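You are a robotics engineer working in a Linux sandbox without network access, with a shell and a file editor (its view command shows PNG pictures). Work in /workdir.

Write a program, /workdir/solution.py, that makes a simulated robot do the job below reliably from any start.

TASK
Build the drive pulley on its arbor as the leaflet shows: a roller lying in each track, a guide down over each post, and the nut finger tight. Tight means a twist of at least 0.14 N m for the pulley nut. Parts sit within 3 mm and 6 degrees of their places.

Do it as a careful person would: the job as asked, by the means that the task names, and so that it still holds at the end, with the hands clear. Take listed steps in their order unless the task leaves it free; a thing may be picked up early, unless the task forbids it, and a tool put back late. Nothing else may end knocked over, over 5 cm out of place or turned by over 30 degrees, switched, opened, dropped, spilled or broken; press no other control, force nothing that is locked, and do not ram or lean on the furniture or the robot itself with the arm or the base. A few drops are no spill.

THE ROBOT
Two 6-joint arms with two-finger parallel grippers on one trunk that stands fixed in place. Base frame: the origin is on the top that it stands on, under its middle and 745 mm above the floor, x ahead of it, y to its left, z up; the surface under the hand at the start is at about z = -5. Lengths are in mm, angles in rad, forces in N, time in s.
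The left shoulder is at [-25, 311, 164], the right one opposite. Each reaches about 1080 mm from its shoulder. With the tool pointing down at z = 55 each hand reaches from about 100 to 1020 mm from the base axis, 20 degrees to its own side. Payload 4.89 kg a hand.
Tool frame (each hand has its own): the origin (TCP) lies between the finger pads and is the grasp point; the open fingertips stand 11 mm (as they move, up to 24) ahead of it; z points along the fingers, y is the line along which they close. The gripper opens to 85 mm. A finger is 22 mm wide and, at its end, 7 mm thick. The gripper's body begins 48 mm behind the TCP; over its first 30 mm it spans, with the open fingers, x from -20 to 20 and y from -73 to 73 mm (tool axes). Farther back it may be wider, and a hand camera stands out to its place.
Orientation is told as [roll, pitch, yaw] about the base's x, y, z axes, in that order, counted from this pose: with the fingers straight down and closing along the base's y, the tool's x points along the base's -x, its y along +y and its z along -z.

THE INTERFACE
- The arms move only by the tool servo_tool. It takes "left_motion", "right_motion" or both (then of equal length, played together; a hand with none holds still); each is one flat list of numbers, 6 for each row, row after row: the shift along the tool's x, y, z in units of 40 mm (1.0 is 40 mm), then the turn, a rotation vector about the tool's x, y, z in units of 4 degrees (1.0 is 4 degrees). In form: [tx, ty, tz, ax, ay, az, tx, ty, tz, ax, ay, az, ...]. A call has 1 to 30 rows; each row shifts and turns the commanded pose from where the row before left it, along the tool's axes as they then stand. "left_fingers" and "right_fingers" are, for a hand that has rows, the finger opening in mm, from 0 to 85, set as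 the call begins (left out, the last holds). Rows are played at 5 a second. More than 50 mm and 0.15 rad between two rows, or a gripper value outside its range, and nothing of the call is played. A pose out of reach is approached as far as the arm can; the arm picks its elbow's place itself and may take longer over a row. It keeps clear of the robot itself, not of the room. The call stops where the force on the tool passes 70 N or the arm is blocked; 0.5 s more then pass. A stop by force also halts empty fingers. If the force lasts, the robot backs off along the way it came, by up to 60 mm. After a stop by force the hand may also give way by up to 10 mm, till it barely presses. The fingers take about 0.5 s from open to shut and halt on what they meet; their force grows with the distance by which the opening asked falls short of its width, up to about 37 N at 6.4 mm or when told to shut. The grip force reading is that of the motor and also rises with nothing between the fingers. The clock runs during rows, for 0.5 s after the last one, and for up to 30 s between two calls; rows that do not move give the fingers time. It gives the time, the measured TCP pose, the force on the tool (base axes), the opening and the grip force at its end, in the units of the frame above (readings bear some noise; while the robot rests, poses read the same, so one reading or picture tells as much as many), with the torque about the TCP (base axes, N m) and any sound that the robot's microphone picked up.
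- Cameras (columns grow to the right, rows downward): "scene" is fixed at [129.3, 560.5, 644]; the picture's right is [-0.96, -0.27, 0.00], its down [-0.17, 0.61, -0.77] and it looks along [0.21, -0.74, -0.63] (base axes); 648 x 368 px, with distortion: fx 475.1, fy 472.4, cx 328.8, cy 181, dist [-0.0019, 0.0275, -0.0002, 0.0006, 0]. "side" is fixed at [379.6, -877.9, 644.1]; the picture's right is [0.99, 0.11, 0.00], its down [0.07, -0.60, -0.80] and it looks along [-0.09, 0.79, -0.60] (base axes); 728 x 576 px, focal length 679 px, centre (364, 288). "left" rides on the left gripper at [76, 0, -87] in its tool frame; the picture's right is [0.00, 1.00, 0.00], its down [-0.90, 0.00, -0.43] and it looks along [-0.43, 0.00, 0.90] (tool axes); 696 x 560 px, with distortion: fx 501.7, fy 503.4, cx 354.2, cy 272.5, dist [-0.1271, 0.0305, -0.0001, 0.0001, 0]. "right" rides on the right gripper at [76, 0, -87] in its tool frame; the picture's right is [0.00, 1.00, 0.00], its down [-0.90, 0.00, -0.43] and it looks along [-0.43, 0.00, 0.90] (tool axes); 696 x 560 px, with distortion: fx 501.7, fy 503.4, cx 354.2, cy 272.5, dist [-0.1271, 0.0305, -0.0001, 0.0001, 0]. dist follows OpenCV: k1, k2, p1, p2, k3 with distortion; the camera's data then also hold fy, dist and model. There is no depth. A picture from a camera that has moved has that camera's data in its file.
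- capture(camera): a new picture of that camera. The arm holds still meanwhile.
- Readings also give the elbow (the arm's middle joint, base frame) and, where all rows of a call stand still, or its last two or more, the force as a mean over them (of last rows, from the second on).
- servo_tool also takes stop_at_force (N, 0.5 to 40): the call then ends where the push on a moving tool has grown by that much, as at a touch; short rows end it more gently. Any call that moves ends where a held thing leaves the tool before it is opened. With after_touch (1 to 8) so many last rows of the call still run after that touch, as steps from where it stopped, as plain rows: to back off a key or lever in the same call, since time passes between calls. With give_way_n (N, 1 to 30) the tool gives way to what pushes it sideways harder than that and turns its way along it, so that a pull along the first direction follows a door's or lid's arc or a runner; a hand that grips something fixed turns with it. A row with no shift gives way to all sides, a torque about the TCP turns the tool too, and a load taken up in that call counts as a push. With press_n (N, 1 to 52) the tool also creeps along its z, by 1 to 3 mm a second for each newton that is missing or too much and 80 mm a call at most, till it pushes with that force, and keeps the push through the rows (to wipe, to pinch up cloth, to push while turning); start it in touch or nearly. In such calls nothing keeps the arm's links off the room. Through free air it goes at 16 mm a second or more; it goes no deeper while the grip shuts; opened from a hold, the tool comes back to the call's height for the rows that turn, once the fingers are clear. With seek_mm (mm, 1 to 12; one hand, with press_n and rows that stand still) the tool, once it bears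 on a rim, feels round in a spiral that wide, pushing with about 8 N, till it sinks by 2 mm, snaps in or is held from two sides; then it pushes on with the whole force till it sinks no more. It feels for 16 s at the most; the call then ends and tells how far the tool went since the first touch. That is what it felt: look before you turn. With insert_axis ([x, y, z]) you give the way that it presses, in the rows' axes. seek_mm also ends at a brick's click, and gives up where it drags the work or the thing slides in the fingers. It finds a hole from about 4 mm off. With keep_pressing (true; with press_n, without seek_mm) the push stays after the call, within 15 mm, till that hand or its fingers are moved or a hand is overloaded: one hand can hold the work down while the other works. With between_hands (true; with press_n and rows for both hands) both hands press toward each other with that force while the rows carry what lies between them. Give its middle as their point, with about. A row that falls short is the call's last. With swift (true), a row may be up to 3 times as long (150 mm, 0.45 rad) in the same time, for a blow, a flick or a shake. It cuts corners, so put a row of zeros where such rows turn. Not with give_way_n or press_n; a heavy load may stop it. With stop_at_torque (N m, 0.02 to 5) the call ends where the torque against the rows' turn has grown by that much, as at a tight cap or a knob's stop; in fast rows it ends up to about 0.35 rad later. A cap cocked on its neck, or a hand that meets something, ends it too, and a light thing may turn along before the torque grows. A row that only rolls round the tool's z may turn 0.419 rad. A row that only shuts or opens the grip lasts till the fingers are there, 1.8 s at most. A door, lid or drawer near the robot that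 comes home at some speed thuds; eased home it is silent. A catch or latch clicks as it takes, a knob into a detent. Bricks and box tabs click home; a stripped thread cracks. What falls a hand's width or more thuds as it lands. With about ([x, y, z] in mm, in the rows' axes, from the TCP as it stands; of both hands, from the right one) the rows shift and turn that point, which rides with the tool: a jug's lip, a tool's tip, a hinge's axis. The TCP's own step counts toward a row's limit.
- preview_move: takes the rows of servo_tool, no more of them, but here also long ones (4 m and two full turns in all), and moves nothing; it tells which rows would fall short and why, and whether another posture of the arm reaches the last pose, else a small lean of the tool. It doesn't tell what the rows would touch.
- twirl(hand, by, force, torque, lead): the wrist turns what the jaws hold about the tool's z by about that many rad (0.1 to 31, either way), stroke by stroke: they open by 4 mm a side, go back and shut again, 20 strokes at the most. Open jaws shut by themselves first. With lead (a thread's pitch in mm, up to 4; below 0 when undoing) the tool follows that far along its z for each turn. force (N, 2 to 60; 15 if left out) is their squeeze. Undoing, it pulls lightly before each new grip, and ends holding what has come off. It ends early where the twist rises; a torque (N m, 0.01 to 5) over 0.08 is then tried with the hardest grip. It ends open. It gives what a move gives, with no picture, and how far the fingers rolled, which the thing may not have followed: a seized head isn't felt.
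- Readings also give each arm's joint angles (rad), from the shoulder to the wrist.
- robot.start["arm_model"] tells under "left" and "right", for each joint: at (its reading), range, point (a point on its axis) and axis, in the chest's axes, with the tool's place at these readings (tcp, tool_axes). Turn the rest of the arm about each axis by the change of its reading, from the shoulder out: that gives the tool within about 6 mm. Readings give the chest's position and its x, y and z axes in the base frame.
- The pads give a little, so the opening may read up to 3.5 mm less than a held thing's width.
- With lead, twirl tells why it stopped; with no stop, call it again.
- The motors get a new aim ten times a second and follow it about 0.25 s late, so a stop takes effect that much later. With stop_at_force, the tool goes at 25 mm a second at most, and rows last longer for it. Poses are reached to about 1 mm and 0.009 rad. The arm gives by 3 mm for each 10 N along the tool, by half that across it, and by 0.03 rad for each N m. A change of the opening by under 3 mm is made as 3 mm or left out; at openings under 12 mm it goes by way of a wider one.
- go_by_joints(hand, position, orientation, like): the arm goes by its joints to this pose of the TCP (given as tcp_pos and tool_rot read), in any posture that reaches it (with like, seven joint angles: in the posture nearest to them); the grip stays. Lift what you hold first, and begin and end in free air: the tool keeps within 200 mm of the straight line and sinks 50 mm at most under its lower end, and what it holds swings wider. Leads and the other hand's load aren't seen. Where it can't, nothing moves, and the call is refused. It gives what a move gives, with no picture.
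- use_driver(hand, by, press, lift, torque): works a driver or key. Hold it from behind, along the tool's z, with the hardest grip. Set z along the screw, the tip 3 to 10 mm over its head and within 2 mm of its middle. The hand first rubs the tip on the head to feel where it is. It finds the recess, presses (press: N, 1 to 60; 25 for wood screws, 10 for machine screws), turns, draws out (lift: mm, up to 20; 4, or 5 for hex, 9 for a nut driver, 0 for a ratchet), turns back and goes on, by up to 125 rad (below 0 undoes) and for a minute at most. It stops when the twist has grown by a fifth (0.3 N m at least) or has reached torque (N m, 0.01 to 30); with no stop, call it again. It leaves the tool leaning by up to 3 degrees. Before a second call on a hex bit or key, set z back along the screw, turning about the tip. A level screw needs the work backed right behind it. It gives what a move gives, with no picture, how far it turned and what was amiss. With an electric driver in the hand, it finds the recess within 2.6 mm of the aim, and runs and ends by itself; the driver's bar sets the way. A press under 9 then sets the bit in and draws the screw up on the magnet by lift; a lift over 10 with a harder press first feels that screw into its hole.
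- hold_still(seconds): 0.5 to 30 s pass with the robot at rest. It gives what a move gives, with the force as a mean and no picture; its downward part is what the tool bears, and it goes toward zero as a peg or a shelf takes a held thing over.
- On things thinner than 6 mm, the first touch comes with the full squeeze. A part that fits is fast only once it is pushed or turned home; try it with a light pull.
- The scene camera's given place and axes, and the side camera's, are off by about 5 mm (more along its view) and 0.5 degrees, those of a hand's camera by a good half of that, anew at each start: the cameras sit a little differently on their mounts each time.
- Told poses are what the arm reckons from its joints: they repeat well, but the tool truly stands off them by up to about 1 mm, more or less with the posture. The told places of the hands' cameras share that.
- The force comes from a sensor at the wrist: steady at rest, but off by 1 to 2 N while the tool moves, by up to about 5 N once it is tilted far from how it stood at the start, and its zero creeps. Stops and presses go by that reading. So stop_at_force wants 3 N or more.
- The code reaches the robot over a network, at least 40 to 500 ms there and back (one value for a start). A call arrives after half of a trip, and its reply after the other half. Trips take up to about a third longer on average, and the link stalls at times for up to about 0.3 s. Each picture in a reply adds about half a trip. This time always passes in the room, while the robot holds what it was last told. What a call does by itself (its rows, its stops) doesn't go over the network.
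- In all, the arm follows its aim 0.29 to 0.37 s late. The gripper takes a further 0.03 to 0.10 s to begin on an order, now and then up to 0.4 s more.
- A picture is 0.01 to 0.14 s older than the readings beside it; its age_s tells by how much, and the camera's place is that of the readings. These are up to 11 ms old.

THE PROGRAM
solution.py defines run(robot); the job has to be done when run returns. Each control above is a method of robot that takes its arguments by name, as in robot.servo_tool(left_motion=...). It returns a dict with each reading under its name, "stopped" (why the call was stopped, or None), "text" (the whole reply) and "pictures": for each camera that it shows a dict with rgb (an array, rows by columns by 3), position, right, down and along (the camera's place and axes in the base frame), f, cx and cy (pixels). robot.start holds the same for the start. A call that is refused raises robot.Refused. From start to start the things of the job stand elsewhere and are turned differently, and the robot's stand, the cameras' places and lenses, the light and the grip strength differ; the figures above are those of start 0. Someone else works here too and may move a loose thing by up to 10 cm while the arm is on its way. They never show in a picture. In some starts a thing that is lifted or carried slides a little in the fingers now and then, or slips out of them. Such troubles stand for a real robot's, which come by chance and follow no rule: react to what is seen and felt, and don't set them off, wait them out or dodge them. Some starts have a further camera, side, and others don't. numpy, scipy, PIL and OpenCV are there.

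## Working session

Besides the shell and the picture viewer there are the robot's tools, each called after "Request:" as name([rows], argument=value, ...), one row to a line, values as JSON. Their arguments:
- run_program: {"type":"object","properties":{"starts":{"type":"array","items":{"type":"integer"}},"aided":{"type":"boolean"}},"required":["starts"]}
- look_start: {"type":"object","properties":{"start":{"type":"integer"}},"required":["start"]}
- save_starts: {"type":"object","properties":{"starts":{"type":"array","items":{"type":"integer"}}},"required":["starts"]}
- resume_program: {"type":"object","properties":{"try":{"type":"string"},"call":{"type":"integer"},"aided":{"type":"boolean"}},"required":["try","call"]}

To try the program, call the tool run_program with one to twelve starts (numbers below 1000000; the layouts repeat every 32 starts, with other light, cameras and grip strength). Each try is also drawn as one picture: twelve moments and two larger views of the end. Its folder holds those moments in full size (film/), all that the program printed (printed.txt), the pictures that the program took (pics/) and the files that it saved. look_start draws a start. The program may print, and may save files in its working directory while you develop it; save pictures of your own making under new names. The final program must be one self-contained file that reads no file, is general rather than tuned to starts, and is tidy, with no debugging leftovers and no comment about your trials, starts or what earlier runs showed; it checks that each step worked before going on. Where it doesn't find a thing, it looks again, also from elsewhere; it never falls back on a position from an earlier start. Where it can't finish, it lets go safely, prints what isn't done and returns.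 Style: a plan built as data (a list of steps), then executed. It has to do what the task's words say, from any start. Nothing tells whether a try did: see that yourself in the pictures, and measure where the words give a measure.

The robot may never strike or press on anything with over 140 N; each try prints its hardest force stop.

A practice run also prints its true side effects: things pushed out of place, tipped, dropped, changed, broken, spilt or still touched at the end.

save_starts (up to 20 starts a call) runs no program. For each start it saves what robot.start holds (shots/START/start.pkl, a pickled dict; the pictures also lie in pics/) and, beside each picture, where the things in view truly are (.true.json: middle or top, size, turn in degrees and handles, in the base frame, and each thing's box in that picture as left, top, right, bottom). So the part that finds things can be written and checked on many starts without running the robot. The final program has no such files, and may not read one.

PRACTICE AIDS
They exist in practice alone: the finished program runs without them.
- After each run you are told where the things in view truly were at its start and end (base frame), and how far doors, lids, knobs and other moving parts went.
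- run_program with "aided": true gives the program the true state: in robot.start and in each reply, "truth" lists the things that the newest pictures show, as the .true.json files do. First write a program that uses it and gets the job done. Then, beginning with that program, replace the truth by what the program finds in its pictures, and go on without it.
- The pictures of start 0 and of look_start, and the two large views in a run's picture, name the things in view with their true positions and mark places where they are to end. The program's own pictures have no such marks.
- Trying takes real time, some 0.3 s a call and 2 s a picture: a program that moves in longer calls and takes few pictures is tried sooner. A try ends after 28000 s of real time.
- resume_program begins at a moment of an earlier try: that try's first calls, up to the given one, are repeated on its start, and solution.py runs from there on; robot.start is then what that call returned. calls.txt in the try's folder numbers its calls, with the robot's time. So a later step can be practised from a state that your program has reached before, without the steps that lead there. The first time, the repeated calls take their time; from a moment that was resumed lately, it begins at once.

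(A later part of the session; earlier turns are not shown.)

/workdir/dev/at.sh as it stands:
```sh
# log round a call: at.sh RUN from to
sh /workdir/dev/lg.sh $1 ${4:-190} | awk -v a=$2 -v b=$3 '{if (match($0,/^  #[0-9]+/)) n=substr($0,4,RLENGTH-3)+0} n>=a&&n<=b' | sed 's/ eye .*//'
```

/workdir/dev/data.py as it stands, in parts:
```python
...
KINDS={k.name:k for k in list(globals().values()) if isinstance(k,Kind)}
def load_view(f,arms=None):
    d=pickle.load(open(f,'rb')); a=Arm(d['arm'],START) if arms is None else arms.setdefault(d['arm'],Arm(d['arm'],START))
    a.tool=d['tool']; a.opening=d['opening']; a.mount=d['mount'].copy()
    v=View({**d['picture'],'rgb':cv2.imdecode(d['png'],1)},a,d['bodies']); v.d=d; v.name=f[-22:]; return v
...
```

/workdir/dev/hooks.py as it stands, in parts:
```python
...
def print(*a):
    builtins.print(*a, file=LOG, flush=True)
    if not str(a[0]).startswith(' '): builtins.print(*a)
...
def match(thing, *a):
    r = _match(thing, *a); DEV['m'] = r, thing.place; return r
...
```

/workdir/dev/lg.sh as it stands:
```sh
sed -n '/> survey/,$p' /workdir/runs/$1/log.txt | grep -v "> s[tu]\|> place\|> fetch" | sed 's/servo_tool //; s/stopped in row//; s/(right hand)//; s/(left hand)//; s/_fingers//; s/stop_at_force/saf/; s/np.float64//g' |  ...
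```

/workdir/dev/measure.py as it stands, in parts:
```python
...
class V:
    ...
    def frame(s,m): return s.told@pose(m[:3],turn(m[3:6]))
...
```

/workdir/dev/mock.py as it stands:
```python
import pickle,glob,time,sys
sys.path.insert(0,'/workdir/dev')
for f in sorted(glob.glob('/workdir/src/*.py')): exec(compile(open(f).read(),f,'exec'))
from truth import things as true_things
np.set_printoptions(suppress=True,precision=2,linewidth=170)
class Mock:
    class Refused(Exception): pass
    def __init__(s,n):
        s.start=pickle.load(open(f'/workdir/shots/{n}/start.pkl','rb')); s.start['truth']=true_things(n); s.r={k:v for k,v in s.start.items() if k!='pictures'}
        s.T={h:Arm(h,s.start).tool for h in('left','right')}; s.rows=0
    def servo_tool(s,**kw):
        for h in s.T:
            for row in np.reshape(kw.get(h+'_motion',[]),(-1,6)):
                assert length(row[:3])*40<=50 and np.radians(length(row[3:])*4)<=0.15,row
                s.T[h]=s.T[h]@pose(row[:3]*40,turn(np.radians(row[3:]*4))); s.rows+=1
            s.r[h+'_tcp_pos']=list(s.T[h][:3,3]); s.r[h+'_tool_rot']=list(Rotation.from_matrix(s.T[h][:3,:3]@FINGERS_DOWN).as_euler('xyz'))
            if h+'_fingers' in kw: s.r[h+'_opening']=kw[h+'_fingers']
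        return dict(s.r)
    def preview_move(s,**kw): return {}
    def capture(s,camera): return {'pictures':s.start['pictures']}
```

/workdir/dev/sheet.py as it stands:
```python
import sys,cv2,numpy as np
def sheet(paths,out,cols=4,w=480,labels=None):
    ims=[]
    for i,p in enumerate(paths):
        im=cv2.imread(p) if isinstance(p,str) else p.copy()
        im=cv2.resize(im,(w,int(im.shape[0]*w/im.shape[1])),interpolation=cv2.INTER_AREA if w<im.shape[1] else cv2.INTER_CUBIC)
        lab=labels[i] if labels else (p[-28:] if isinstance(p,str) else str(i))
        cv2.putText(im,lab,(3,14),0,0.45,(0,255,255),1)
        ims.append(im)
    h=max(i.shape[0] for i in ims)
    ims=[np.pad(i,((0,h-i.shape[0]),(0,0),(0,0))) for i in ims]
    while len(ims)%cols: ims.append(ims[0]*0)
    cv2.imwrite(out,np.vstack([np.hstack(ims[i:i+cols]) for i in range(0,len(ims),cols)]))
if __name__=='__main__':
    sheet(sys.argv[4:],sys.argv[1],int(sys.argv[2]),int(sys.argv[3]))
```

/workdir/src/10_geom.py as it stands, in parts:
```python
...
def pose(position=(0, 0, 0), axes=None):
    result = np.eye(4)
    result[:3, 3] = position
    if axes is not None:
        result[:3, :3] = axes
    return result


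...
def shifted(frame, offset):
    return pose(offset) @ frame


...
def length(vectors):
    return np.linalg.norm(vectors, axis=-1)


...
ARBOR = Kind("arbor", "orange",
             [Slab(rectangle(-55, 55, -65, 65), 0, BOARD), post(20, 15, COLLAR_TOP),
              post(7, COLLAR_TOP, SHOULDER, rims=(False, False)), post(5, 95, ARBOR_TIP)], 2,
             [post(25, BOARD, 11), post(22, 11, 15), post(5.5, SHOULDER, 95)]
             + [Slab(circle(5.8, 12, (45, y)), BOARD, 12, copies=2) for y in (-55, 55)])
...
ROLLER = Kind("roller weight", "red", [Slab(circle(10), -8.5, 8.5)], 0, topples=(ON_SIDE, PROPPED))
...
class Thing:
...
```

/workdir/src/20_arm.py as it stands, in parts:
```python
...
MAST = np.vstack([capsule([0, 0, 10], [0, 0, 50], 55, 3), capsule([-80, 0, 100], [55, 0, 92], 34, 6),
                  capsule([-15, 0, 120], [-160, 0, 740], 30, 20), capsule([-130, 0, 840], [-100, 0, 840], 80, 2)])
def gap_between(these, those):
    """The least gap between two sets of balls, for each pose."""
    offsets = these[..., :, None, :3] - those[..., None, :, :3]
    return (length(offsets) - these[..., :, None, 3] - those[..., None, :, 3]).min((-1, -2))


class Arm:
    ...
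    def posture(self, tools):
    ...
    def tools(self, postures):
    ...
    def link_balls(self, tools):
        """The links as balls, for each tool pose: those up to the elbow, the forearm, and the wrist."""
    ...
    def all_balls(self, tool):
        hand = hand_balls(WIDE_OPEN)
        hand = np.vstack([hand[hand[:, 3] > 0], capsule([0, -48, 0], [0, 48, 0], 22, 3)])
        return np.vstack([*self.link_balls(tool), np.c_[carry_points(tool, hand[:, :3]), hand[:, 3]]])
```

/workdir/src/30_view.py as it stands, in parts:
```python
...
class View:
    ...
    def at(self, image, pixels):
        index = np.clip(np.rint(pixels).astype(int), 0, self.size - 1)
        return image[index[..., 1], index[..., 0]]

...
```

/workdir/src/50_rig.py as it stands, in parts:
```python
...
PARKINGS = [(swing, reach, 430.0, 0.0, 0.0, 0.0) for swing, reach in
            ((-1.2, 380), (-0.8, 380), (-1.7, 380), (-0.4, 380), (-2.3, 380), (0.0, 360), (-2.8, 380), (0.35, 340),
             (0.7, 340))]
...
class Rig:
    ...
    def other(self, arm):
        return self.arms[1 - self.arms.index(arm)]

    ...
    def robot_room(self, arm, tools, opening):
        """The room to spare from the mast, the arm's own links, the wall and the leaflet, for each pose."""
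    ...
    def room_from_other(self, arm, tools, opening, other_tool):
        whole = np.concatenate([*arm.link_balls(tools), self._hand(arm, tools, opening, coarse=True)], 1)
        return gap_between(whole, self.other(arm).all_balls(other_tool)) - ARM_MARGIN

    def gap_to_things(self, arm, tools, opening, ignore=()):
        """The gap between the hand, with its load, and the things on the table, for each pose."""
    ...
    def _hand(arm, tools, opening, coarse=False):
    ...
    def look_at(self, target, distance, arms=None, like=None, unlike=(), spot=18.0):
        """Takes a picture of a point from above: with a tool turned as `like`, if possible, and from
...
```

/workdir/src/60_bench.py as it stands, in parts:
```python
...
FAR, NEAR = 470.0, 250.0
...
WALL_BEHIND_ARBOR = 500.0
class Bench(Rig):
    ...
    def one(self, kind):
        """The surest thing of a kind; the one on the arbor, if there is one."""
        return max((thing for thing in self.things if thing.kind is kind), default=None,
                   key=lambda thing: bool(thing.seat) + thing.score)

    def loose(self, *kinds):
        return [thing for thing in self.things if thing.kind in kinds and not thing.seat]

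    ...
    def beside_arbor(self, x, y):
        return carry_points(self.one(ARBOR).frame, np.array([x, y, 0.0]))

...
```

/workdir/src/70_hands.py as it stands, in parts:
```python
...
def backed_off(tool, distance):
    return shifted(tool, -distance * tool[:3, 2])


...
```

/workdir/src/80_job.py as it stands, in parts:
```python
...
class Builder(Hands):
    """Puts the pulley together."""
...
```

```bash
cd /workdir/dev; cat >> data.py <<'E'
def rig_at(run,n,other=None):
    """A mock Builder in the state of a saved view."""
    v=load_view('/workdir/runs/%s/v%03d.pkl'%(run,n)); m=Mock(0); b=Builder(m); d=v.d
    b.things=[Thing(KINDS[k],F,0.5,f or None) for k,F,f in d['things']]; b.table=d['table']; b.unseen_up_to=0
    ar=b.one(ARBOR); b.wall=ar.frame[:3,0],ar.frame[:3,0]@ar.place+WALL_BEHIND_ARBOR
    arm=[a for a in b.arms if a.name==d['arm']][0]; o=b.other(arm); b.active=arm; b.calibrated={a:0 for a in b.arms}
    def put(a,T,op):
        a.tool=a.aim=m.T[a.name]=T; a.opening=op; m.r[a.name+'_opening']=op
    put(arm,d['tool'],d['opening']); arm.mount=d['mount']
    ps=o.tools(np.array(PARKINGS)); put(o,ps[0] if other is None else ps[np.argmin(length(ps[:,:3,3]-other))],85.); b.parked.add(o)
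    v.arm=arm
    return b,arm,v
E
cat > /tmp/t.py <<'E'
from data import *
b,arm,v=rig_at('025_start20',38)
t=shifted(arm.tool,-25*Z)
print(b.gap_to_things(arm,np.array([backed_off(t,k) for k in range(0,60,10)]),34))
b,arm,v=rig_at('025_start20',70)
b.snap=lambda a:None
def mv(a,tools,f=None):
    T=np.array(tools); up,fo,wr=a.link_balls(T); h=b._hand(a,T,85,True)
    for i in range(len(T)): print(a.name,T[i,:3,3],a.posture(T[i]),'room',b.robot_room(a,T[i:i+1],85),'hand-up',gap_between(h[i],up[i]).round(),'wr-up',gap_between(wr[i],up[i]).round(),'h-fo',gap_between(h[i],fo[i,:-1]).round(), 'fo-base',gap_between(fo[i],up[i,:10]).round())
b.move=mv
r=min(b.loose(ROLLER),key=lambda t:length(t.place-[126,-328,8]))
b.look_at(r.place,NEAR,spot=r.kind.radius+4)
b,arm,v=rig_at('025_start20',71); mv(arm,[arm.tool])
b,arm,v=rig_at('025_start20',72,[-252,-672,351]); print(arm.tool); mv(arm,[pose([132.3,-319.5,z],arm.tool[:3,:3]) for z in (25,45,55,70)])
print(b.room_from_other(arm,np.array([pose([132.3,-319.5,z],arm.tool[:3,:3]) for z in (25,45,55,70)]),20,b.other(arm).tool))
T=pose([132.3,-319.5,45],arm.tool[:3,:3])
for l in arm.link_balls(T): print(gap_between(l,MAST))
E
PYTHONPATH=. python /tmp/t.py; grep -h 'would meet\|blocked' ../runs/02[45]_*/log.txt | cut -c1-260
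```

```text
  #67 preview left hand would fall short row 5, 6 (row 5: the arm would meet the other arm; short by 5.0 mm and 0.017 rad; no clear posture reaches the last pose from here; it does with the t
  #68 preview left hand would fall short row 5, 6 (row 5: the arm would meet the other arm; short by 5.0 mm and 0.017 rad; no clear posture reaches the last pose from here; it does with the t
  #69 preview left hand would fall short row 2, 3, 4, 5 (row 2: the arm would meet the other arm; short by 32.0 mm and 0.087 rad; no clear posture reaches the last pose from here; it does wit
  #152 preview right hand would fall short row 6 (row 6: the arm would meet the robot's body; short by 13.0 mm and 0.087 rad; another posture of the arm reaches the last pose)
  #68 preview left hand would fall short row 8, 9, 10, 11, 12, 13 (row 8: the arm would meet the other arm; short by 8.0 mm and 0.017 rad; no clear posture reaches the last pose from here; it
  #69 preview left hand would fall short row 8, 9, 10, 11, 12, 13 (row 8: the arm would meet the other arm; short by 8.0 mm and 0.017 rad; no clear posture reaches the last pose from here; it
  #66 preview left hand would fall short row 2, 3, 4, 5, 6, 7, 8, 9, 10 (row 2: the arm would meet the other arm; short by 36.0 mm and 0.087 rad; no clear posture reaches the last pose from h
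  #328 preview right hand would fall short row 6 (row 6: the arm would meet the robot's body; short by 23.0 mm and 0.0 rad; no clear posture reaches the last pose from here; it does with the to
  #68 preview left hand would fall short row 1, 2, 3, 4, 5, 6, 7, 8, 9, 10, 11, 12, 13, 14, 15, 16, 17 (row 1: the arm would meet the other arm; short by 12.0 mm and 0.017 rad; another postur
  #69 preview left hand would fall short row 4, 5, 6, 7, 8, 9, 10 (row 4: the arm would meet the other arm; short by 8.0 mm and 0.035 rad; no clear posture reaches the last pose from here)
  #70 preview left hand would fall short row 1, 2, 3, 4, 5, 6 (row 1: the arm would meet the other arm; short by 8.0 mm and 0.017 rad; no clear posture reaches the last pose from here; it doe
  #71 preview left hand would fall short row 1, 2, 3, 4, 5, 6, 7, 8, 9, 10, 11, 12, 13, 14, 15, 16, 17 (row 1: the arm would meet the other arm; short by 12.0 mm and 0.017 rad; another postur
  #72 preview left hand would fall short row 4, 5, 6, 7, 8, 9, 10 (row 4: the arm would meet the other arm; short by 8.0 mm and 0.035 rad; no clear posture reaches the last pose from here)
  #73 preview left hand would fall short row 1, 2, 3, 4, 5, 6 (row 1: the arm would meet the other arm; short by 8.0 mm and 0.017 rad; no clear posture reaches the last pose from here; it doe
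  #74 preview left hand would fall short row 1, 2, 3, 4, 5, 6, 7, 8, 9, 10, 11, 12, 13, 14, 15, 16, 17 (row 1: the arm would meet the other arm; short by 12.0 mm and 0.017 rad; another postur
  #75 preview left hand would fall short row 4, 5, 6, 7, 8, 9, 10 (row 4: the arm would meet the other arm; short by 8.0 mm and 0.035 rad; no clear posture reaches the last pose from here)
  #76 preview left hand would fall short row 1, 2, 3, 4, 5, 6 (row 1: the arm would meet the other arm; short by 8.0 mm and 0.017 rad; no clear posture reaches the last pose from here; it doe
  #77 preview left hand would fall short row 1, 2, 3, 4, 5, 6, 7, 8, 9, 10, 11, 12, 13, 14, 15, 16, 17 (row 1: the arm would meet the other arm; short by 12.0 mm and 0.017 rad; another postur
  #78 preview left hand would fall short row 4, 5, 6, 7, 8, 9, 10 (row 4: the arm would meet the other arm; short by 8.0 mm and 0.035 rad; no clear posture reaches the last pose from here)
  #79 preview left hand would fall short row 1, 2, 3, 4, 5, 6 (row 1: the arm would meet the other arm; short by 8.0 mm and 0.017 rad; no clear posture reaches the last pose from here; it doe
  #80 preview left hand would fall short row 3, 4, 5, 6, 7, 8, 9 (row 3: the arm would meet the other arm; short by 6.0 mm and 0.017 rad; no clear posture reaches the last pose from here)
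  #81 preview left hand would fall short row 1, 2, 3, 4, 5, 6, 7, 8, 9, 10, 11, 12, 13, 14, 15, 16, 17 (row 1: the arm would meet the other arm; short by 12.0 mm and 0.017 rad; another postur
  #82 preview left hand would fall short row 4, 5, 6, 7, 8, 9, 10 (row 4: the arm would meet the other arm; short by 8.0 mm and 0.035 rad; no clear posture reaches the last pose from here)
  #83 preview left hand would fall short row 1, 2, 3, 4, 5, 6 (row 1: the arm would meet the other arm; short by 8.0 mm and 0.017 rad; no clear posture reaches the last pose from here; it doe
  #84 preview left hand would fall short row 3, 4, 5, 6, 7, 8, 9 (row 3: the arm would meet the other arm; short by 6.0 mm and 0.017 rad; no clear posture reaches the last pose from here)
  #85 preview left hand would fall short row 1, 2, 3, 4, 5, 6, 7, 8, 9, 10, 11, 12, 13, 14, 15, 16, 17 (row 1: the arm would meet the other arm; short by 12.0 mm and 0.017 rad; another postur
  #86 preview left hand would fall short row 4, 5, 6, 7, 8, 9, 10 (row 4: the arm would meet the other arm; short by 8.0 mm and 0.035 rad; no clear posture reaches the last pose from here)
  #87 preview left hand would fall short row 1, 2, 3, 4, 5, 6 (row 1: the arm would meet the other arm; short by 8.0 mm and 0.017 rad; no clear posture reaches the last pose from here; it doe
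  #88 preview left hand would fall short row 3, 4, 5, 6, 7, 8, 9 (row 3: the arm would meet the other arm; short by 6.0 mm and 0.017 rad; no clear posture reaches the last pose from here)
  #379 preview right hand would fall short row 6, 7, 8, 9, 10 (row 6: the arm would meet the other arm; short by 18.0 mm and 0.052 rad; no clear posture reaches the last pose from here; it does
  #68 preview left hand would fall short row 2, 3, 4, 5, 6, 7, 8, 9, 10 (row 2: the arm would meet the other arm; short by 21.0 mm and 0.052 rad; no clear posture reaches the last pose from h
  #69 preview left hand would fall short row 4, 5, 6, 7, 8, 9, 10, 11, 12, 13, 14, 15, 16, 17, 18 (row 4: the arm would meet the other arm; short by 38.0 mm and 0.122 rad; another posture of 
  #70 preview left hand would fall short row 2, 3, 4, 5, 6 (row 2: the arm would meet the other arm; short by 24.0 mm and 0.052 rad; no clear posture reaches the last pose from here; it does 
  #71 preview left hand would fall short row 2, 3, 4, 5, 6, 7, 8, 9, 10 (row 2: the arm would meet the other arm; short by 21.0 mm and 0.052 rad; no clear posture reaches the last pose from h
  #72 preview left hand would fall short row 4, 5, 6, 7, 8, 9, 10, 11, 12, 13, 14, 15, 16, 17, 18 (row 4: the arm would meet the other arm; short by 38.0 mm and 0.122 rad; another posture of 
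  #73 preview left hand would fall short row 2, 3, 4, 5, 6 (row 2: the arm would meet the other arm; short by 24.0 mm and 0.052 rad; no clear posture reaches the last pose from here; it does 
  #74 preview left hand would fall short row 2, 3, 4, 5, 6, 7, 8, 9, 10 (row 2: the arm would meet the other arm; short by 21.0 mm and 0.052 rad; no clear posture reaches the last pose from h
  #75 preview left hand would fall short row 4, 5, 6, 7, 8, 9, 10, 11, 12, 13, 14, 15, 16, 17, 18 (row 4: the arm would meet the other arm; short by 38.0 mm and 0.122 rad; another posture of 
  #76 preview left hand would fall short row 2, 3, 4, 5, 6 (row 2: the arm would meet the other arm; short by 24.0 mm and 0.052 rad; no clear posture reaches the last pose from here; it does 
  #77 preview left hand would fall short row 2, 3, 4, 5, 6, 7, 8, 9, 10 (row 2: the arm would meet the other arm; short by 21.0 mm and 0.052 rad; no clear posture reaches the last pose from h
  #78 preview left hand would fall short row 4, 5, 6, 7, 8, 9, 10, 11, 12, 13, 14, 15, 16, 17, 18 (row 4: the arm would meet the other arm; short by 38.0 mm and 0.122 rad; another posture of 
  #79 preview left hand would fall short row 2, 3, 4, 5, 6 (row 2: the arm would meet the other arm; short by 24.0 mm and 0.052 rad; no clear posture reaches the last pose from here; it does 
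  #80 preview left hand would fall short row 2, 3, 4, 5, 6 (row 2: the arm would meet the other arm; short by 5.0 mm and 0.017 rad; no clear posture reaches the last pose from here; it does w
  #198 preview left hand would fall short row 5, 6, 7, 8, 9, 10, 11, 12, 13, 14 (row 5: the arm would meet the other arm; short by 29.0 mm and 0.087 rad; another posture of the arm reaches the
  #199 preview left hand would fall short row 2, 3, 4, 5, 6, 7, 8, 9, 10 (row 2: the arm would meet the other arm; short by 22.0 mm and 0.052 rad; no clear posture reaches the last pose from h
  #200 preview left hand would fall short row 4, 5, 6, 7, 8, 9, 10, 11, 12, 13, 14, 15, 16, 17, 18 (row 4: the arm would meet the other arm; short by 38.0 mm and 0.122 rad; another posture of 
  #201 preview left hand would fall short row 2, 3, 4, 5, 6 (row 2: the arm would meet the other arm; short by 24.0 mm and 0.052 rad; no clear posture reaches the last pose from here; it does 
  #202 preview left hand would fall short row 5, 6, 7, 8, 9, 10, 11, 12, 13, 14 (row 5: the arm would meet the other arm; short by 29.0 mm and 0.087 rad; another posture of the arm reaches the
  #203 preview left hand would fall short row 2, 3, 4, 5, 6, 7, 8, 9, 10 (row 2: the arm would meet the other arm; short by 22.0 mm and 0.052 rad; no clear posture reaches the last pose from h
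  #204 preview left hand would fall short row 4, 5, 6, 7, 8, 9, 10, 11, 12, 13, 14, 15, 16, 17, 18 (row 4: the arm would meet the other arm; short by 38.0 mm and 0.122 rad; another posture of 
  #205 preview left hand would fall short row 2, 3, 4, 5, 6 (row 2: the arm would meet the other arm; short by 24.0 mm and 0.052 rad; no clear posture reaches the last pose from here; it does 
  #206 preview left hand would fall short row 5, 6, 7, 8, 9, 10, 11, 12, 13, 14 (row 5: the arm would meet the other arm; short by 29.0 mm and 0.087 rad; another posture of the arm reaches the
  #207 preview left hand would fall short row 2, 3, 4, 5, 6, 7, 8, 9, 10 (row 2: the arm would meet the other arm; short by 22.0 mm and 0.052 rad; no clear posture reaches the last pose from h
  #208 preview left hand would fall short row 4, 5, 6, 7, 8, 9, 10, 11, 12, 13, 14, 15, 16, 17, 18 (row 4: the arm would meet the other arm; short by 38.0 mm and 0.122 rad; another posture of 
  #209 preview left hand would fall short row 2, 3, 4, 5, 6 (row 2: the arm would meet the other arm; short by 24.0 mm and 0.052 rad; no clear posture reaches the last pose from here; it does 
  #210 preview left hand would fall short row 2, 3, 4, 5, 6, 7, 8, 9, 10 (row 2: the arm would meet the other arm; short by 22.0 mm and 0.052 rad; no clear posture reaches the last pose from h
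  #211 preview left hand would fall short row 4, 5, 6, 7, 8, 9, 10, 11, 12, 13, 14, 15, 16, 17, 18 (row 4: the arm would meet the other arm; short by 38.0 mm and 0.122 rad; another posture of 
  #212 preview left hand would fall short row 2, 3, 4, 5, 6 (row 2: the arm would meet the other arm; short by 24.0 mm and 0.052 rad; no clear posture reaches the last pose from here; it does 
  #213 preview left hand would fall short row 2, 3, 4, 5, 6 (row 2: the arm would meet the other arm; short by 5.0 mm and 0.017 rad; no clear posture reaches the last pose from here; it does w
  #214 preview left hand would fall short row 5, 6, 7, 8, 9, 10, 11, 12, 13, 14 (row 5: the arm would meet the other arm; short by 29.0 mm and 0.087 rad; another posture of the arm reaches the
  #215 preview left hand would fall short row 2, 3, 4, 5, 6, 7, 8, 9, 10 (row 2: the arm would meet the other arm; short by 22.0 mm and 0.052 rad; no clear posture reaches the last pose from h
  #216 preview left hand would fall short row 4, 5, 6, 7, 8, 9, 10, 11, 12, 13, 14, 15, 16, 17, 18 (row 4: the arm would meet the other arm; short by 38.0 mm and 0.122 rad; another posture of 
  #217 preview left hand would fall short row 2, 3, 4, 5, 6 (row 2: the arm would meet the other arm; short by 24.0 mm and 0.052 rad; no clear posture reaches the last pose from here; it does 
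  #218 preview left hand would fall short row 2, 3, 4, 5, 6 (row 2: the arm would meet the other arm; short by 5.0 mm and 0.017 rad; no clear posture reaches the last pose from here; it does w
  #219 preview left hand would fall short row 2, 3, 4, 5, 6, 7, 8, 9, 10 (row 2: the arm would meet the other arm; short by 22.0 mm and 0.052 rad; no clear posture reaches the last pose from h
  #220 preview left hand would fall short row 4, 5, 6, 7, 8, 9, 10, 11, 12, 13, 14, 15, 16, 17, 18 (row 4: the arm would meet the other arm; short by 38.0 mm and 0.122 rad; another posture of 
  #221 preview left hand would fall short row 2, 3, 4, 5, 6 (row 2: the arm would meet the other arm; short by 24.0 mm and 0.052 rad; no clear posture reaches the last pose from here; it does 
  #244 preview right hand would fall short row 13 (row 13: the arm would meet the robot's body; short by 4.0 mm and 0.0 rad; no clear posture reaches the last pose from here; it does with the t
  #383 preview right hand would fall short row 2, 3, 4, 5, 6, 7, 8, 9, 10, 11, 12, 13, 14, 15, 16, 17, 18 (row 2: the arm would meet the other arm; short by 18.0 mm and 0.035 rad; another postu
  #384 preview right hand would fall short row 2, 3, 4, 5, 6, 7, 8, 9, 10, 11, 12, 13, 14, 15, 16, 17, 18 (row 2: the arm would meet the other arm; short by 18.0 mm and 0.035 rad; another postu
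  #385 preview right hand would fall short row 2, 3, 4, 5, 6, 7, 8, 9, 10, 11, 12, 13, 14, 15, 16, 17, 18 (row 2: the arm would meet the other arm; short by 18.0 mm and 0.035 rad; another postu
  #386 preview right hand would fall short row 6, 7, 8, 9, 10 (row 6: the arm would meet the other arm; short by 23.0 mm and 0.052 rad; no clear posture reaches the last pose from here)
  #387 preview right hand would fall short row 2, 3, 4, 5, 6, 7, 8, 9, 10, 11, 12, 13, 14, 15, 16, 17, 18 (row 2: the arm would meet the other arm; short by 18.0 mm and 0.035 rad; another postu
  #388 preview right hand would fall short row 2, 3, 4, 5, 6, 7, 8, 9, 10, 11, 12, 13, 14, 15, 16, 17, 18 (row 2: the arm would meet the other arm; short by 18.0 mm and 0.035 rad; another postu
  #389 preview right hand would fall short row 2, 3, 4, 5, 6, 7, 8, 9, 10, 11, 12, 13, 14, 15, 16, 17, 18 (row 2: the arm would meet the other arm; short by 18.0 mm and 0.035 rad; another postu
  #390 preview right hand would fall short row 6, 7, 8, 9, 10 (row 6: the arm would meet the other arm; short by 23.0 mm and 0.052 rad; no clear posture reaches the last pose from here)
  #391 preview right hand would fall short row 2, 3, 4, 5, 6, 7, 8, 9, 10, 11, 12, 13, 14, 15, 16, 17, 18 (row 2: the arm would meet the other arm; short by 18.0 mm and 0.035 rad; another postu
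< truncated lines 78-254 >
...d fall short row 5, 6, 7, 8, 9, 10, 11, 12, 13, 14, 15, 16, 17, 18 (row 5: the arm would meet the other arm; short by 19.0 mm and 0.052 rad; another posture of the
  #293 preview right hand would fall short row 6 (row 6: the arm would meet the other arm; short by 11.0 mm and 0.035 rad; no clear posture reaches the last pose from here; it does with the too
  #294 preview right hand would fall short row 10, 11, 12, 13 (row 10: the arm would meet the other arm; short by 19.0 mm and 0.052 rad; no clear posture reaches the last pose from here)
  #295 preview right hand would fall short row 5, 6, 7, 8, 9, 10, 11, 12, 13, 14 (row 5: the arm would meet the other arm; short by 25.0 mm and 0.07 rad; another posture of the arm reaches the 
  #296 preview right hand would fall short row 5, 6, 7, 8, 9, 10 (row 5: the arm would meet the other arm; short by 24.0 mm and 0.052 rad; no clear posture reaches the last pose from here)
  #297 preview right hand would fall short row 5, 6, 7, 8, 9, 10, 11, 12, 13, 14, 15, 16, 17, 18 (row 5: the arm would meet the other arm; short by 19.0 mm and 0.052 rad; another posture of the
  #298 preview right hand would fall short row 6 (row 6: the arm would meet the other arm; short by 11.0 mm and 0.035 rad; no clear posture reaches the last pose from here; it does with the too
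  #299 preview right hand would fall short row 10, 11, 12, 13 (row 10: the arm would meet the other arm; short by 19.0 mm and 0.052 rad; no clear posture reaches the last pose from here)
  #300 preview right hand would fall short row 5, 6, 7, 8, 9, 10, 11, 12, 13, 14 (row 5: the arm would meet the other arm; short by 25.0 mm and 0.07 rad; another posture of the arm reaches the 
  #301 preview right hand would fall short row 5, 6, 7, 8, 9, 10 (row 5: the arm would meet the other arm; short by 24.0 mm and 0.052 rad; no clear posture reaches the last pose from here)
  #302 preview right hand would fall short row 5, 6, 7, 8, 9, 10, 11, 12, 13, 14, 15, 16, 17, 18 (row 5: the arm would meet the other arm; short by 19.0 mm and 0.052 rad; another posture of the
  #316 preview left hand would fall short row 6 (row 6: the arm would meet the other arm; short by 9.0 mm and 0.0 rad; no clear posture reaches the last pose from here)
  #324 preview right hand would fall short row 10 (row 10: the arm would meet the other arm; short by 6.0 mm and 0.017 rad; no clear posture reaches the last pose from here; it does with the to
  #330 preview right hand would fall short row 3, 4, 5, 6, 7, 8, 9, 10, 11, 12, 13, 14, 15, 16, 17, 18, 19 (row 3: the arm would meet the other arm; short by 23.0 mm and 0.052 rad; another post
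  #351 preview left hand would fall short row 9, 10, 11 (row 9: the arm would meet the other arm; short by 9.0 mm and 0.035 rad; no clear posture reaches the last pose from here; it does with 
  #356 preview left hand would fall short row 8, 9 (row 8: the arm would meet the other arm; short by 35.0 mm and 0.0 rad; no clear posture reaches the last pose from here; it does with the to
  #357 preview left hand would fall short row 8, 9 (row 8: the arm would meet the other arm; short by 36.0 mm and 0.07 rad; no clear posture reaches the last pose from here; it does with the t
  #358 preview left hand would fall short row 9, 10 (row 9: the arm would meet the other arm; short by 12.0 mm and 0.07 rad; no clear posture reaches the last pose from here; it does with the 
  #359 preview right hand would fall short row 3, 4, 5, 6 (row 3: the arm would meet the other arm; short by 6.0 mm and 0.017 rad; no clear posture reaches the last pose from here; it does with
  #360 preview right hand would fall short row 3, 4, 5, 6 (row 3: the arm would meet the other arm; short by 6.0 mm and 0.017 rad; no clear posture reaches the last pose from here; it does with
  #361 preview right hand would fall short row 3, 4, 5, 6 (row 3: the arm would meet the other arm; short by 6.0 mm and 0.017 rad; no clear posture reaches the last pose from here; it does with
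  #362 preview right hand would fall short row 3, 4, 5, 6 (row 3: the arm would meet the other arm; short by 6.0 mm and 0.017 rad; no clear posture reaches the last pose from here; it does with
  #429 preview left hand would fall short row 10, 11, 12 (row 10: the arm would meet the robot's body; short by 4.0 mm and 0.017 rad; no clear posture reaches the last pose from here; it does 
  #438 preview right hand would fall short row 5, 6, 7, 8, 9, 10, 11, 12, 13, 14 (row 5: the arm would meet the other arm; short by 24.0 mm and 0.07 rad; another posture of the arm reaches the 
  #439 preview right hand would fall short row 5, 6, 7, 8, 9, 10 (row 5: the arm would meet the other arm; short by 22.0 mm and 0.052 rad; no clear posture reaches the last pose from here)
  #440 preview right hand would fall short row 5, 6, 7, 8, 9, 10, 11, 12, 13, 14, 15, 16, 17, 18 (row 5: the arm would meet the other arm; short by 17.0 mm and 0.052 rad; another posture of the
  #441 preview right hand would fall short row 6 (row 6: the arm would meet the other arm; short by 11.0 mm and 0.035 rad; no clear posture reaches the last pose from here; it does with the too
  #442 preview right hand would fall short row 10, 11, 12, 13 (row 10: the arm would meet the other arm; short by 16.0 mm and 0.035 rad; no clear posture reaches the last pose from here)
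  #443 preview right hand would fall short row 5, 6, 7, 8, 9, 10, 11, 12, 13, 14 (row 5: the arm would meet the other arm; short by 24.0 mm and 0.07 rad; another posture of the arm reaches the 
  #444 preview right hand would fall short row 5, 6, 7, 8, 9, 10 (row 5: the arm would meet the other arm; short by 22.0 mm and 0.052 rad; no clear posture reaches the last pose from here)
  #445 preview right hand would fall short row 5, 6, 7, 8, 9, 10, 11, 12, 13, 14, 15, 16, 17, 18 (row 5: the arm would meet the other arm; short by 17.0 mm and 0.052 rad; another posture of the
  #446 preview right hand would fall short row 6 (row 6: the arm would meet the other arm; short by 11.0 mm and 0.035 rad; no clear posture reaches the last pose from here; it does with the too
  #447 preview right hand would fall short row 10, 11, 12, 13 (row 10: the arm would meet the other arm; short by 16.0 mm and 0.035 rad; no clear posture reaches the last pose from here)
  #448 preview right hand would fall short row 5, 6, 7, 8, 9, 10, 11, 12, 13, 14 (row 5: the arm would meet the other arm; short by 24.0 mm and 0.07 rad; another posture of the arm reaches the 
  #449 preview right hand would fall short row 5, 6, 7, 8, 9, 10 (row 5: the arm would meet the other arm; short by 22.0 mm and 0.052 rad; no clear posture reaches the last pose from here)
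  #450 preview right hand would fall short row 5, 6, 7, 8, 9, 10, 11, 12, 13, 14, 15, 16, 17, 18 (row 5: the arm would meet the other arm; short by 17.0 mm and 0.052 rad; another posture of the
  #451 preview right hand would fall short row 6 (row 6: the arm would meet the other arm; short by 11.0 mm and 0.035 rad; no clear posture reaches the last pose from here; it does with the too
  #452 preview right hand would fall short row 10, 11, 12, 13 (row 10: the arm would meet the other arm; short by 16.0 mm and 0.035 rad; no clear posture reaches the last pose from here)
  #453 preview right hand would fall short row 5, 6, 7, 8, 9, 10, 11, 12, 13, 14 (row 5: the arm would meet the other arm; short by 24.0 mm and 0.07 rad; another posture of the arm reaches the 
  #454 preview right hand would fall short row 5, 6, 7, 8, 9, 10 (row 5: the arm would meet the other arm; short by 22.0 mm and 0.052 rad; no clear posture reaches the last pose from here)
  #455 preview right hand would fall short row 5, 6, 7, 8, 9, 10, 11, 12, 13, 14, 15, 16, 17, 18 (row 5: the arm would meet the other arm; short by 17.0 mm and 0.052 rad; another posture of the
  #456 preview right hand would fall short row 6 (row 6: the arm would meet the other arm; short by 11.0 mm and 0.035 rad; no clear posture reaches the last pose from here; it does with the too
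  #457 preview right hand would fall short row 10, 11, 12, 13 (row 10: the arm would meet the other arm; short by 16.0 mm and 0.035 rad; no clear posture reaches the last pose from here)
  #458 preview right hand would fall short row 5, 6, 7, 8, 9, 10, 11, 12, 13, 14 (row 5: the arm would meet the other arm; short by 24.0 mm and 0.07 rad; another posture of the arm reaches the 
  #459 preview right hand would fall short row 5, 6, 7, 8, 9, 10 (row 5: the arm would meet the other arm; short by 22.0 mm and 0.052 rad; no clear posture reaches the last pose from here)
  #460 preview right hand would fall short row 5, 6, 7, 8, 9, 10, 11, 12, 13, 14, 15, 16, 17, 18 (row 5: the arm would meet the other arm; short by 17.0 mm and 0.052 rad; another posture of the
  #461 preview right hand would fall short row 5, 6, 7, 8, 9, 10, 11, 12, 13, 14 (row 5: the arm would meet the other arm; short by 24.0 mm and 0.07 rad; another posture of the arm reaches the 
  #462 preview right hand would fall short row 5, 6, 7, 8, 9, 10 (row 5: the arm would meet the other arm; short by 22.0 mm and 0.052 rad; no clear posture reaches the last pose from here)
  #463 preview right hand would fall short row 5, 6, 7, 8, 9, 10, 11, 12, 13, 14, 15, 16, 17, 18 (row 5: the arm would meet the other arm; short by 17.0 mm and 0.052 rad; another posture of the
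  #464 preview right hand would fall short row 6 (row 6: the arm would meet the other arm; short by 11.0 mm and 0.035 rad; no clear posture reaches the last pose from here; it does with the too
  #465 preview right hand would fall short row 10, 11, 12, 13 (row 10: the arm would meet the other arm; short by 16.0 mm and 0.035 rad; no clear posture reaches the last pose from here)
  #466 preview right hand would fall short row 5, 6, 7, 8, 9, 10, 11, 12, 13, 14 (row 5: the arm would meet the other arm; short by 24.0 mm and 0.07 rad; another posture of the arm reaches the 
  #467 preview right hand would fall short row 5, 6, 7, 8, 9, 10 (row 5: the arm would meet the other arm; short by 22.0 mm and 0.052 rad; no clear posture reaches the last pose from here)
  #468 preview right hand would fall short row 5, 6, 7, 8, 9, 10, 11, 12, 13, 14, 15, 16, 17, 18 (row 5: the arm would meet the other arm; short by 17.0 mm and 0.052 rad; another posture of the
  #469 preview right hand would fall short row 6 (row 6: the arm would meet the other arm; short by 11.0 mm and 0.035 rad; no clear posture reaches the last pose from here; it does with the too
  #470 preview right hand would fall short row 10, 11, 12, 13 (row 10: the arm would meet the other arm; short by 16.0 mm and 0.035 rad; no clear posture reaches the last pose from here)
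  #471 preview right hand would fall short row 5, 6, 7, 8, 9, 10, 11, 12, 13, 14 (row 5: the arm would meet the other arm; short by 24.0 mm and 0.07 rad; another posture of the arm reaches the 
  #472 preview right hand would fall short row 5, 6, 7, 8, 9, 10 (row 5: the arm would meet the other arm; short by 22.0 mm and 0.052 rad; no clear posture reaches the last pose from here)
  #473 preview right hand would fall short row 5, 6, 7, 8, 9, 10, 11, 12, 13, 14, 15, 16, 17, 18 (row 5: the arm would meet the other arm; short by 17.0 mm and 0.052 rad; another posture of the
  #474 preview right hand would fall short row 6 (row 6: the arm would meet the other arm; short by 11.0 mm and 0.035 rad; no clear posture reaches the last pose from here; it does with the too
  #475 preview right hand would fall short row 10, 11, 12, 13 (row 10: the arm would meet the other arm; short by 16.0 mm and 0.035 rad; no clear posture reaches the last pose from here)
  #476 preview right hand would fall short row 5, 6, 7, 8, 9, 10, 11, 12, 13, 14 (row 5: the arm would meet the other arm; short by 24.0 mm and 0.07 rad; another posture of the arm reaches the 
  #477 preview right hand would fall short row 5, 6, 7, 8, 9, 10 (row 5: the arm would meet the other arm; short by 22.0 mm and 0.052 rad; no clear posture reaches the last pose from here)
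  #478 preview right hand would fall short row 5, 6, 7, 8, 9, 10, 11, 12, 13, 14, 15, 16, 17, 18 (row 5: the arm would meet the other arm; short by 17.0 mm and 0.052 rad; another posture of the
  #479 preview right hand would fall short row 6 (row 6: the arm would meet the other arm; short by 11.0 mm and 0.035 rad; no clear posture reaches the last pose from here; it does with the too
  #480 preview right hand would fall short row 10, 11, 12, 13 (row 10: the arm would meet the other arm; short by 16.0 mm and 0.035 rad; no clear posture reaches the last pose from here)
  #481 preview right hand would fall short row 5, 6, 7, 8, 9, 10, 11, 12, 13, 14 (row 5: the arm would meet the other arm; short by 24.0 mm and 0.07 rad; another posture of the arm reaches the 
  #482 preview right hand would fall short row 5, 6, 7, 8, 9, 10 (row 5: the arm would meet the other arm; short by 22.0 mm and 0.052 rad; no clear posture reaches the last pose from here)
  #483 preview right hand would fall short row 5, 6, 7, 8, 9, 10, 11, 12, 13, 14, 15, 16, 17, 18 (row 5: the arm would meet the other arm; short by 17.0 mm and 0.052 rad; another posture of the
  #484 preview right hand would fall short row 6 (row 6: the arm would meet the other arm; short by 11.0 mm and 0.035 rad; no clear posture reaches the last pose from here; it does with the too
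  #485 preview right hand would fall short row 10, 11, 12, 13 (row 10: the arm would meet the other arm; short by 16.0 mm and 0.035 rad; no clear posture reaches the last pose from here)
  #486 preview right hand would fall short row 5, 6, 7, 8, 9, 10, 11, 12, 13, 14 (row 5: the arm would meet the other arm; short by 24.0 mm and 0.07 rad; another posture of the arm reaches the 
  #487 preview right hand would fall short row 5, 6, 7, 8, 9, 10 (row 5: the arm would meet the other arm; short by 22.0 mm and 0.052 rad; no clear posture reaches the last pose from here)
  #488 preview right hand would fall short row 5, 6, 7, 8, 9, 10, 11, 12, 13, 14, 15, 16, 17, 18 (row 5: the arm would meet the other arm; short by 17.0 mm and 0.052 rad; another posture of the
  #502 preview left hand would fall short row 6 (row 6: the arm would meet the other arm; short by 7.0 mm and 0.0 rad; no clear posture reaches the last pose from here)
  #510 preview right hand would fall short row 10 (row 10: the arm would meet the other arm; short by 4.0 mm and 0.017 rad; no clear posture reaches the last pose from here; it does with the to
  #516 preview right hand would fall short row 3, 4, 5, 6, 7, 8, 9, 10, 11, 12, 13, 14, 15, 16, 17, 18, 19 (row 3: the arm would meet the other arm; short by 21.0 mm and 0.052 rad; another postTraceback (most recent call last):
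  File "/tmp/t.py", line 1, in <module>
    from data import *
  File "/workdir/dev/data.py", line 1, in <module>
    from mock import *
  File "/workdir/dev/mock.py", line 3, in <module>
    for f in sorted(glob.glob('/workdir/src/*.py')): exec(compile(open(f).read(),f,'exec'))
                                                     ~~~~^^^^^^^^^^^^^^^^^^^^^^^^^^^^^^^^^^
  File "/workdir/src/10_geom.py", line 5, in <module>
    import cv2
ModuleNotFoundError: No module named 'cv2'
```

```bash
cd /workdir/dev; cat > py <<'E'
#!/bin/sh
cd /workdir/dev; PYTHONPATH=.:$PYTHONPATH python "$@" 2>&1 | cut -c1-220 | head -${N:-60}
E
chmod +x py; ./py /tmp/t.py; grep -c 'other arm' ../runs/02[45]_*/log.txt | tr '\n' ' '
```

```text
[  5.85   5.86  -2.23  -8.07 -12.95 -12.17]
right [ 316.73 -231.86  152.04] [  0.2  294.78 229.88   0.02   0.01   0.64] room [120.04] hand-up 163.0 wr-up 166.0 h-fo 126.0 fo-base 165.0
right [ 297.69 -242.35  151.33] [  0.2  284.12 228.6    0.07   0.03   0.53] room [118.99] hand-up 142.0 wr-up 163.0 h-fo 125.0 fo-base 161.0
right [ 279.13 -252.23  150.63] [  0.19 273.79 226.79   0.11   0.04   0.42] room [117.84] hand-up 124.0 wr-up 160.0 h-fo 124.0 fo-base 158.0
right [ 260.23 -261.94  149.93] [  0.18 263.3  224.4    0.16   0.06   0.3 ] room [101.94] hand-up 108.0 wr-up 158.0 h-fo 123.0 fo-base 154.0
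right [ 241.59 -271.2   149.24] [  0.17 252.97 221.5    0.2    0.08   0.19] room [88.76] hand-up 95.0 wr-up 155.0 h-fo 121.0 fo-base 151.0
right [ 223.26 -280.01  148.55] [  0.17 242.8  218.13   0.25   0.1    0.08] room [76.33] hand-up 82.0 wr-up 153.0 h-fo 120.0 fo-base 147.0
right [ 204.68 -288.64  147.86] [  0.16 232.47 214.18   0.29   0.11  -0.03] room [66.13] hand-up 72.0 wr-up 150.0 h-fo 118.0 fo-base 143.0
right [ 186.75 -296.69  147.19] [  0.15 222.46 209.86   0.33   0.13  -0.14] room [58.65] hand-up 65.0 wr-up 147.0 h-fo 117.0 fo-base 140.0
right [ 168.64 -304.56  146.51] [  0.14 212.29 204.99   0.38   0.15  -0.25] room [35.03] hand-up 41.0 wr-up 144.0 h-fo 110.0 fo-base 136.0
right [ 158.06 -309.03  146.11] [  0.14 206.32 201.91   0.4    0.16  -0.32] room [20.79] hand-up 27.0 wr-up 141.0 h-fo 105.0 fo-base 133.0
right [ 152.94 -311.17  145.91] [  0.14 203.41 200.35   0.42   0.16  -0.35] room [13.98] hand-up 20.0 wr-up 139.0 h-fo 103.0 fo-base 132.0
right [ 152.94 -311.17  145.91] [  0.14 203.41 200.35   0.42   0.16  -0.35] room [13.98] hand-up 20.0 wr-up 139.0 h-fo 103.0 fo-base 132.0
right [ 141.6 -299.8  145.9] [  0.44 209.4  200.54   0.37   0.25  -0.56] room [21.08] hand-up 27.0 wr-up 138.0 h-fo 90.0 fo-base 130.0
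[[   0.43    0.89   -0.18  139.9 ]
 [   0.82   -0.46   -0.35 -303.8 ]
 [  -0.39    0.     -0.92   70.9 ]
 [   0.      0.      0.      1.  ]]
left [ 132.3 -319.5   25. ] [  1.19 652.33  83.7   -0.27  -0.3   -0.82] room [68.5] hand-up 396.0 wr-up 285.0 h-fo 135.0 fo-base 302.0
left [ 132.3 -319.5   45. ] [  1.19 652.33 103.7   -0.27  -0.3   -0.82] room [73.44] hand-up 398.0 wr-up 285.0 h-fo 135.0 fo-base 302.0
left [ 132.3 -319.5   55. ] [  1.19 652.33 113.7   -0.27  -0.3   -0.82] room [76.19] hand-up 399.0 wr-up 285.0 h-fo 136.0 fo-base 301.0
left [ 132.3 -319.5   70. ] [  1.19 652.33 128.7   -0.27  -0.3   -0.82] room [80.56] hand-up 400.0 wr-up 285.0 h-fo 136.0 fo-base 301.0
[13.35 14.02 13.35 14.16]
79.44427265593993
198.22701251389844
140.76869601099818
../runs/024_start0/log.txt:0 ../runs/024_start3/log.txt:3 ../runs/024_start5/log.txt:2 ../runs/024_start6/log.txt:1 ../runs/025_start11/log.txt:22 ../runs/025_start14/log.txt:0 ../runs/025_start15/log.txt:46 ../runs/025_start20/log.txt:0 ../runs/025_start23/log.txt:3 ../runs/025_start24/log.txt:0 ../runs/025_start25/log.txt:0 ../runs/025_start28/log.txt:0 ../runs/025_start30/log.txt:1 ../runs/025_start4/log.txt:3 ../runs/025_start7/log.txt:2 ../runs/025_start8/log.txt:143 
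```

```bash
cd /workdir/dev; sed -i 's/^sh \/workdir\/dev\/lg.sh $1 ${4:-190} |/sh \/workdir\/dev\/lg.sh $1 ${4:-190} | awk "\/preview\/{if(p++<1)print substr(\\$0,1,110); next}{p=0;print}" |/' at.sh; cat at.sh; sh at.sh 025_start11 56 90 130; sh at.sh 025_start8 270 304 130
```

```text
# log round a call: at.sh RUN from to
sh /workdir/dev/lg.sh $1 ${4:-190} | awk "/preview/{if(p++<1)print substr(\$0,1,110); next}{p=0;print}" | awk -v a=$2 -v b=$3 '{if (match($0,/^  #[0-9]+/)) n=substr($0,4,RLENGTH-3)+0} n>=a&&n<=b' | sed 's/ eye .*//' 
  #304 left 21 {'left': 85.0} [614.0, -220.0, 120.6] F [-0.1, 0.8, 0.6] o 85.3 t 528.9  
  view 61 left fetch
```

```bash
cd /workdir/dev; cat lg.sh; cat > at.sh <<'E'
# log round a call: at.sh RUN from to
awk -v a=$2 -v b=$3 '{if (match($0,/^  #[0-9]+/)) n=substr($0,4,RLENGTH-3)+0} n>=a&&n<=b' /workdir/runs/$1/log.txt | awk '/preview/{if(p++<1)print substr($0,1,20) substr($0,index($0,"(row"),60); next}{p=0;print}' | sed "s/servo_tool //; s/_fingers//; s/stop_at_force/saf/; s/stopped in row//; s/(left hand)//; s/(right hand)//; s/np.float64//g; s/ eye .*//; s/{'stops so far.*//; s/ cpu [0-9.]*//; s/ t [0-9.]* / /" | cut -c1-${4:-170}
E
sh at.sh 025_start11 56 90 130; sh at.sh 025_start8 280 304 130
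```

```text
sed -n '/> survey/,$p' /workdir/runs/$1/log.txt | grep -v "> s[tu]\|> place\|> fetch" | sed 's/servo_tool //; s/stopped in row//; s/(right hand)//; s/(left hand)//; s/_fingers//; s/stop_at_force/saf/; s/np.float64//g' | cut -c1-${2:-200}
  #58 right 11 {'right': 85.0} [97.3, -311.9, 353.6] F [1.5, -0.9, 0.6] o 85.0  
  view 18 right survey
  #61 right 10 {'right': 85.0} [72.9, -38.4, 353.6] F [1.7, -0.6, 0.7] o 85.0  
  view 19 right survey
  #64 left 14  [419.9, 286.2, 351.1] F [0.4, 0.1, 0.3] o 85.0  
  #66 right 12 {'right': 85.0} [159.5, 232.9, 353.8] F [1.3, -0.7, 1.2] o 85.0  
  view 20 right survey
  #68 preview left h(row 1: the arm would meet the other arm; short by 12.0 mm a
  #90 right 30 {'right': 85.0} [361.5, 133.9, 388.4] F [-0.8, 0.8, 0.6] o 85.0  
  #280 preview right(row 5: the arm would meet the other arm; short by 25.0 mm a
  #304 left 21 {'left': 85.0} [614.0, -220.0, 120.6] F [-0.1, 0.8, 0.6] o 85.3  
  view 61 left fetch
 > study
```

```bash
cd /workdir/dev; grep -n 'left [0-9]* ' ../runs/025_start8/log.txt | grep servo | awk -F'#' '{split($2,a," "); if (a[1]<280) l=$0} END{print l}' | cut -c1-150; cat > /tmp/t.py <<'E'
from data import *
def show(b,arm):
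    def acc(a,tools):
        T=np.array(tools); o=b.other(a); ob=o.all_balls(o.tool)
        whole=np.concatenate([*a.link_balls(T), b._hand(a,T,85,True)],1)
        d=length(whole[:,:,None,:3]-ob[:,:3])-whole[:,:,None,3]-ob[:,3]
        print(a.name,[(int(x.min()),)+tuple(int(i) for i in np.unravel_index(x.argmin(),x.shape)) for x in d][:14]); acc.n+=1
        if acc.n>3: raise SystemExit
        return False
    acc.n=0; b.accepts=acc
b,arm,v=rig_at('025_start11',20,[420,286,351]); show(b,arm)
try: b.look_at(b.beside_arbor(130,300),FAR)
except SystemExit: pass
print([len(x) for x in arm.link_balls(arm.tool)])
E
./py /tmp/t.py; grep -A4 '#68' ../runs/025_start11/log.txt | cut -c1-150
```

```text
227:  #245 servo_tool left 30 {'left_fingers': 85.0} [215.1, -525.6, 172.8] F [-1.0, 0.3, -1.7] o 85.3 t 475.8  
left [(19, 23, 39), (-8, 23, 39), (-34, 23, 39), (-56, 23, 39), (-72, 23, 39), (-83, 22, 41), (-92, 18, 42), (-78, 18, 42), (-68, 22, 40), (-62, 22, 40), (-58, 22, 40), (-57, 22, 40), (-59, 21, 41), (-67, 21, 41)]
left [(36, 15, 65), (37, 15, 65), (33, 15, 65), (19, 23, 38), (-11, 23, 38), (-41, 23, 38), (-63, 23, 39), (-84, 23, 39), (-77, 17, 61), (-84, 17, 61)]
left [(23, 23, 39), (1, 23, 39), (-19, 23, 39), (-39, 23, 39), (-52, 23, 39), (-58, 23, 39)]
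left [(19, 23, 39), (-8, 23, 39), (-34, 23, 39), (-56, 23, 39), (-72, 23, 39), (-83, 22, 41), (-92, 18, 42), (-78, 18, 42), (-68, 22, 40), (-62, 22, 40), (-58, 22, 40), (-57, 22, 40), (-59, 21, 41), (-67, 21, 41)]
[24, 10, 9]
  #68 preview left hand would fall short row 1, 2, 3, 4, 5, 6, 7, 8, 9, 10, 11, 12, 13, 14, 15, 16, 17 (row 1: the arm would meet the other arm; short
  #69 preview left hand would fall short row 4, 5, 6, 7, 8, 9, 10 (row 4: the arm would meet the other arm; short by 8.0 mm and 0.035 rad; no clear po
  #70 preview left hand would fall short row 1, 2, 3, 4, 5, 6 (row 1: the arm would meet the other arm; short by 8.0 mm and 0.017 rad; no clear postur
  #71 preview left hand would fall short row 1, 2, 3, 4, 5, 6, 7, 8, 9, 10, 11, 12, 13, 14, 15, 16, 17 (row 1: the arm would meet the other arm; short
  #72 preview left hand would fall short row 4, 5, 6, 7, 8, 9, 10 (row 4: the arm would meet the other arm; short by 8.0 mm and 0.035 rad; no clear po
```

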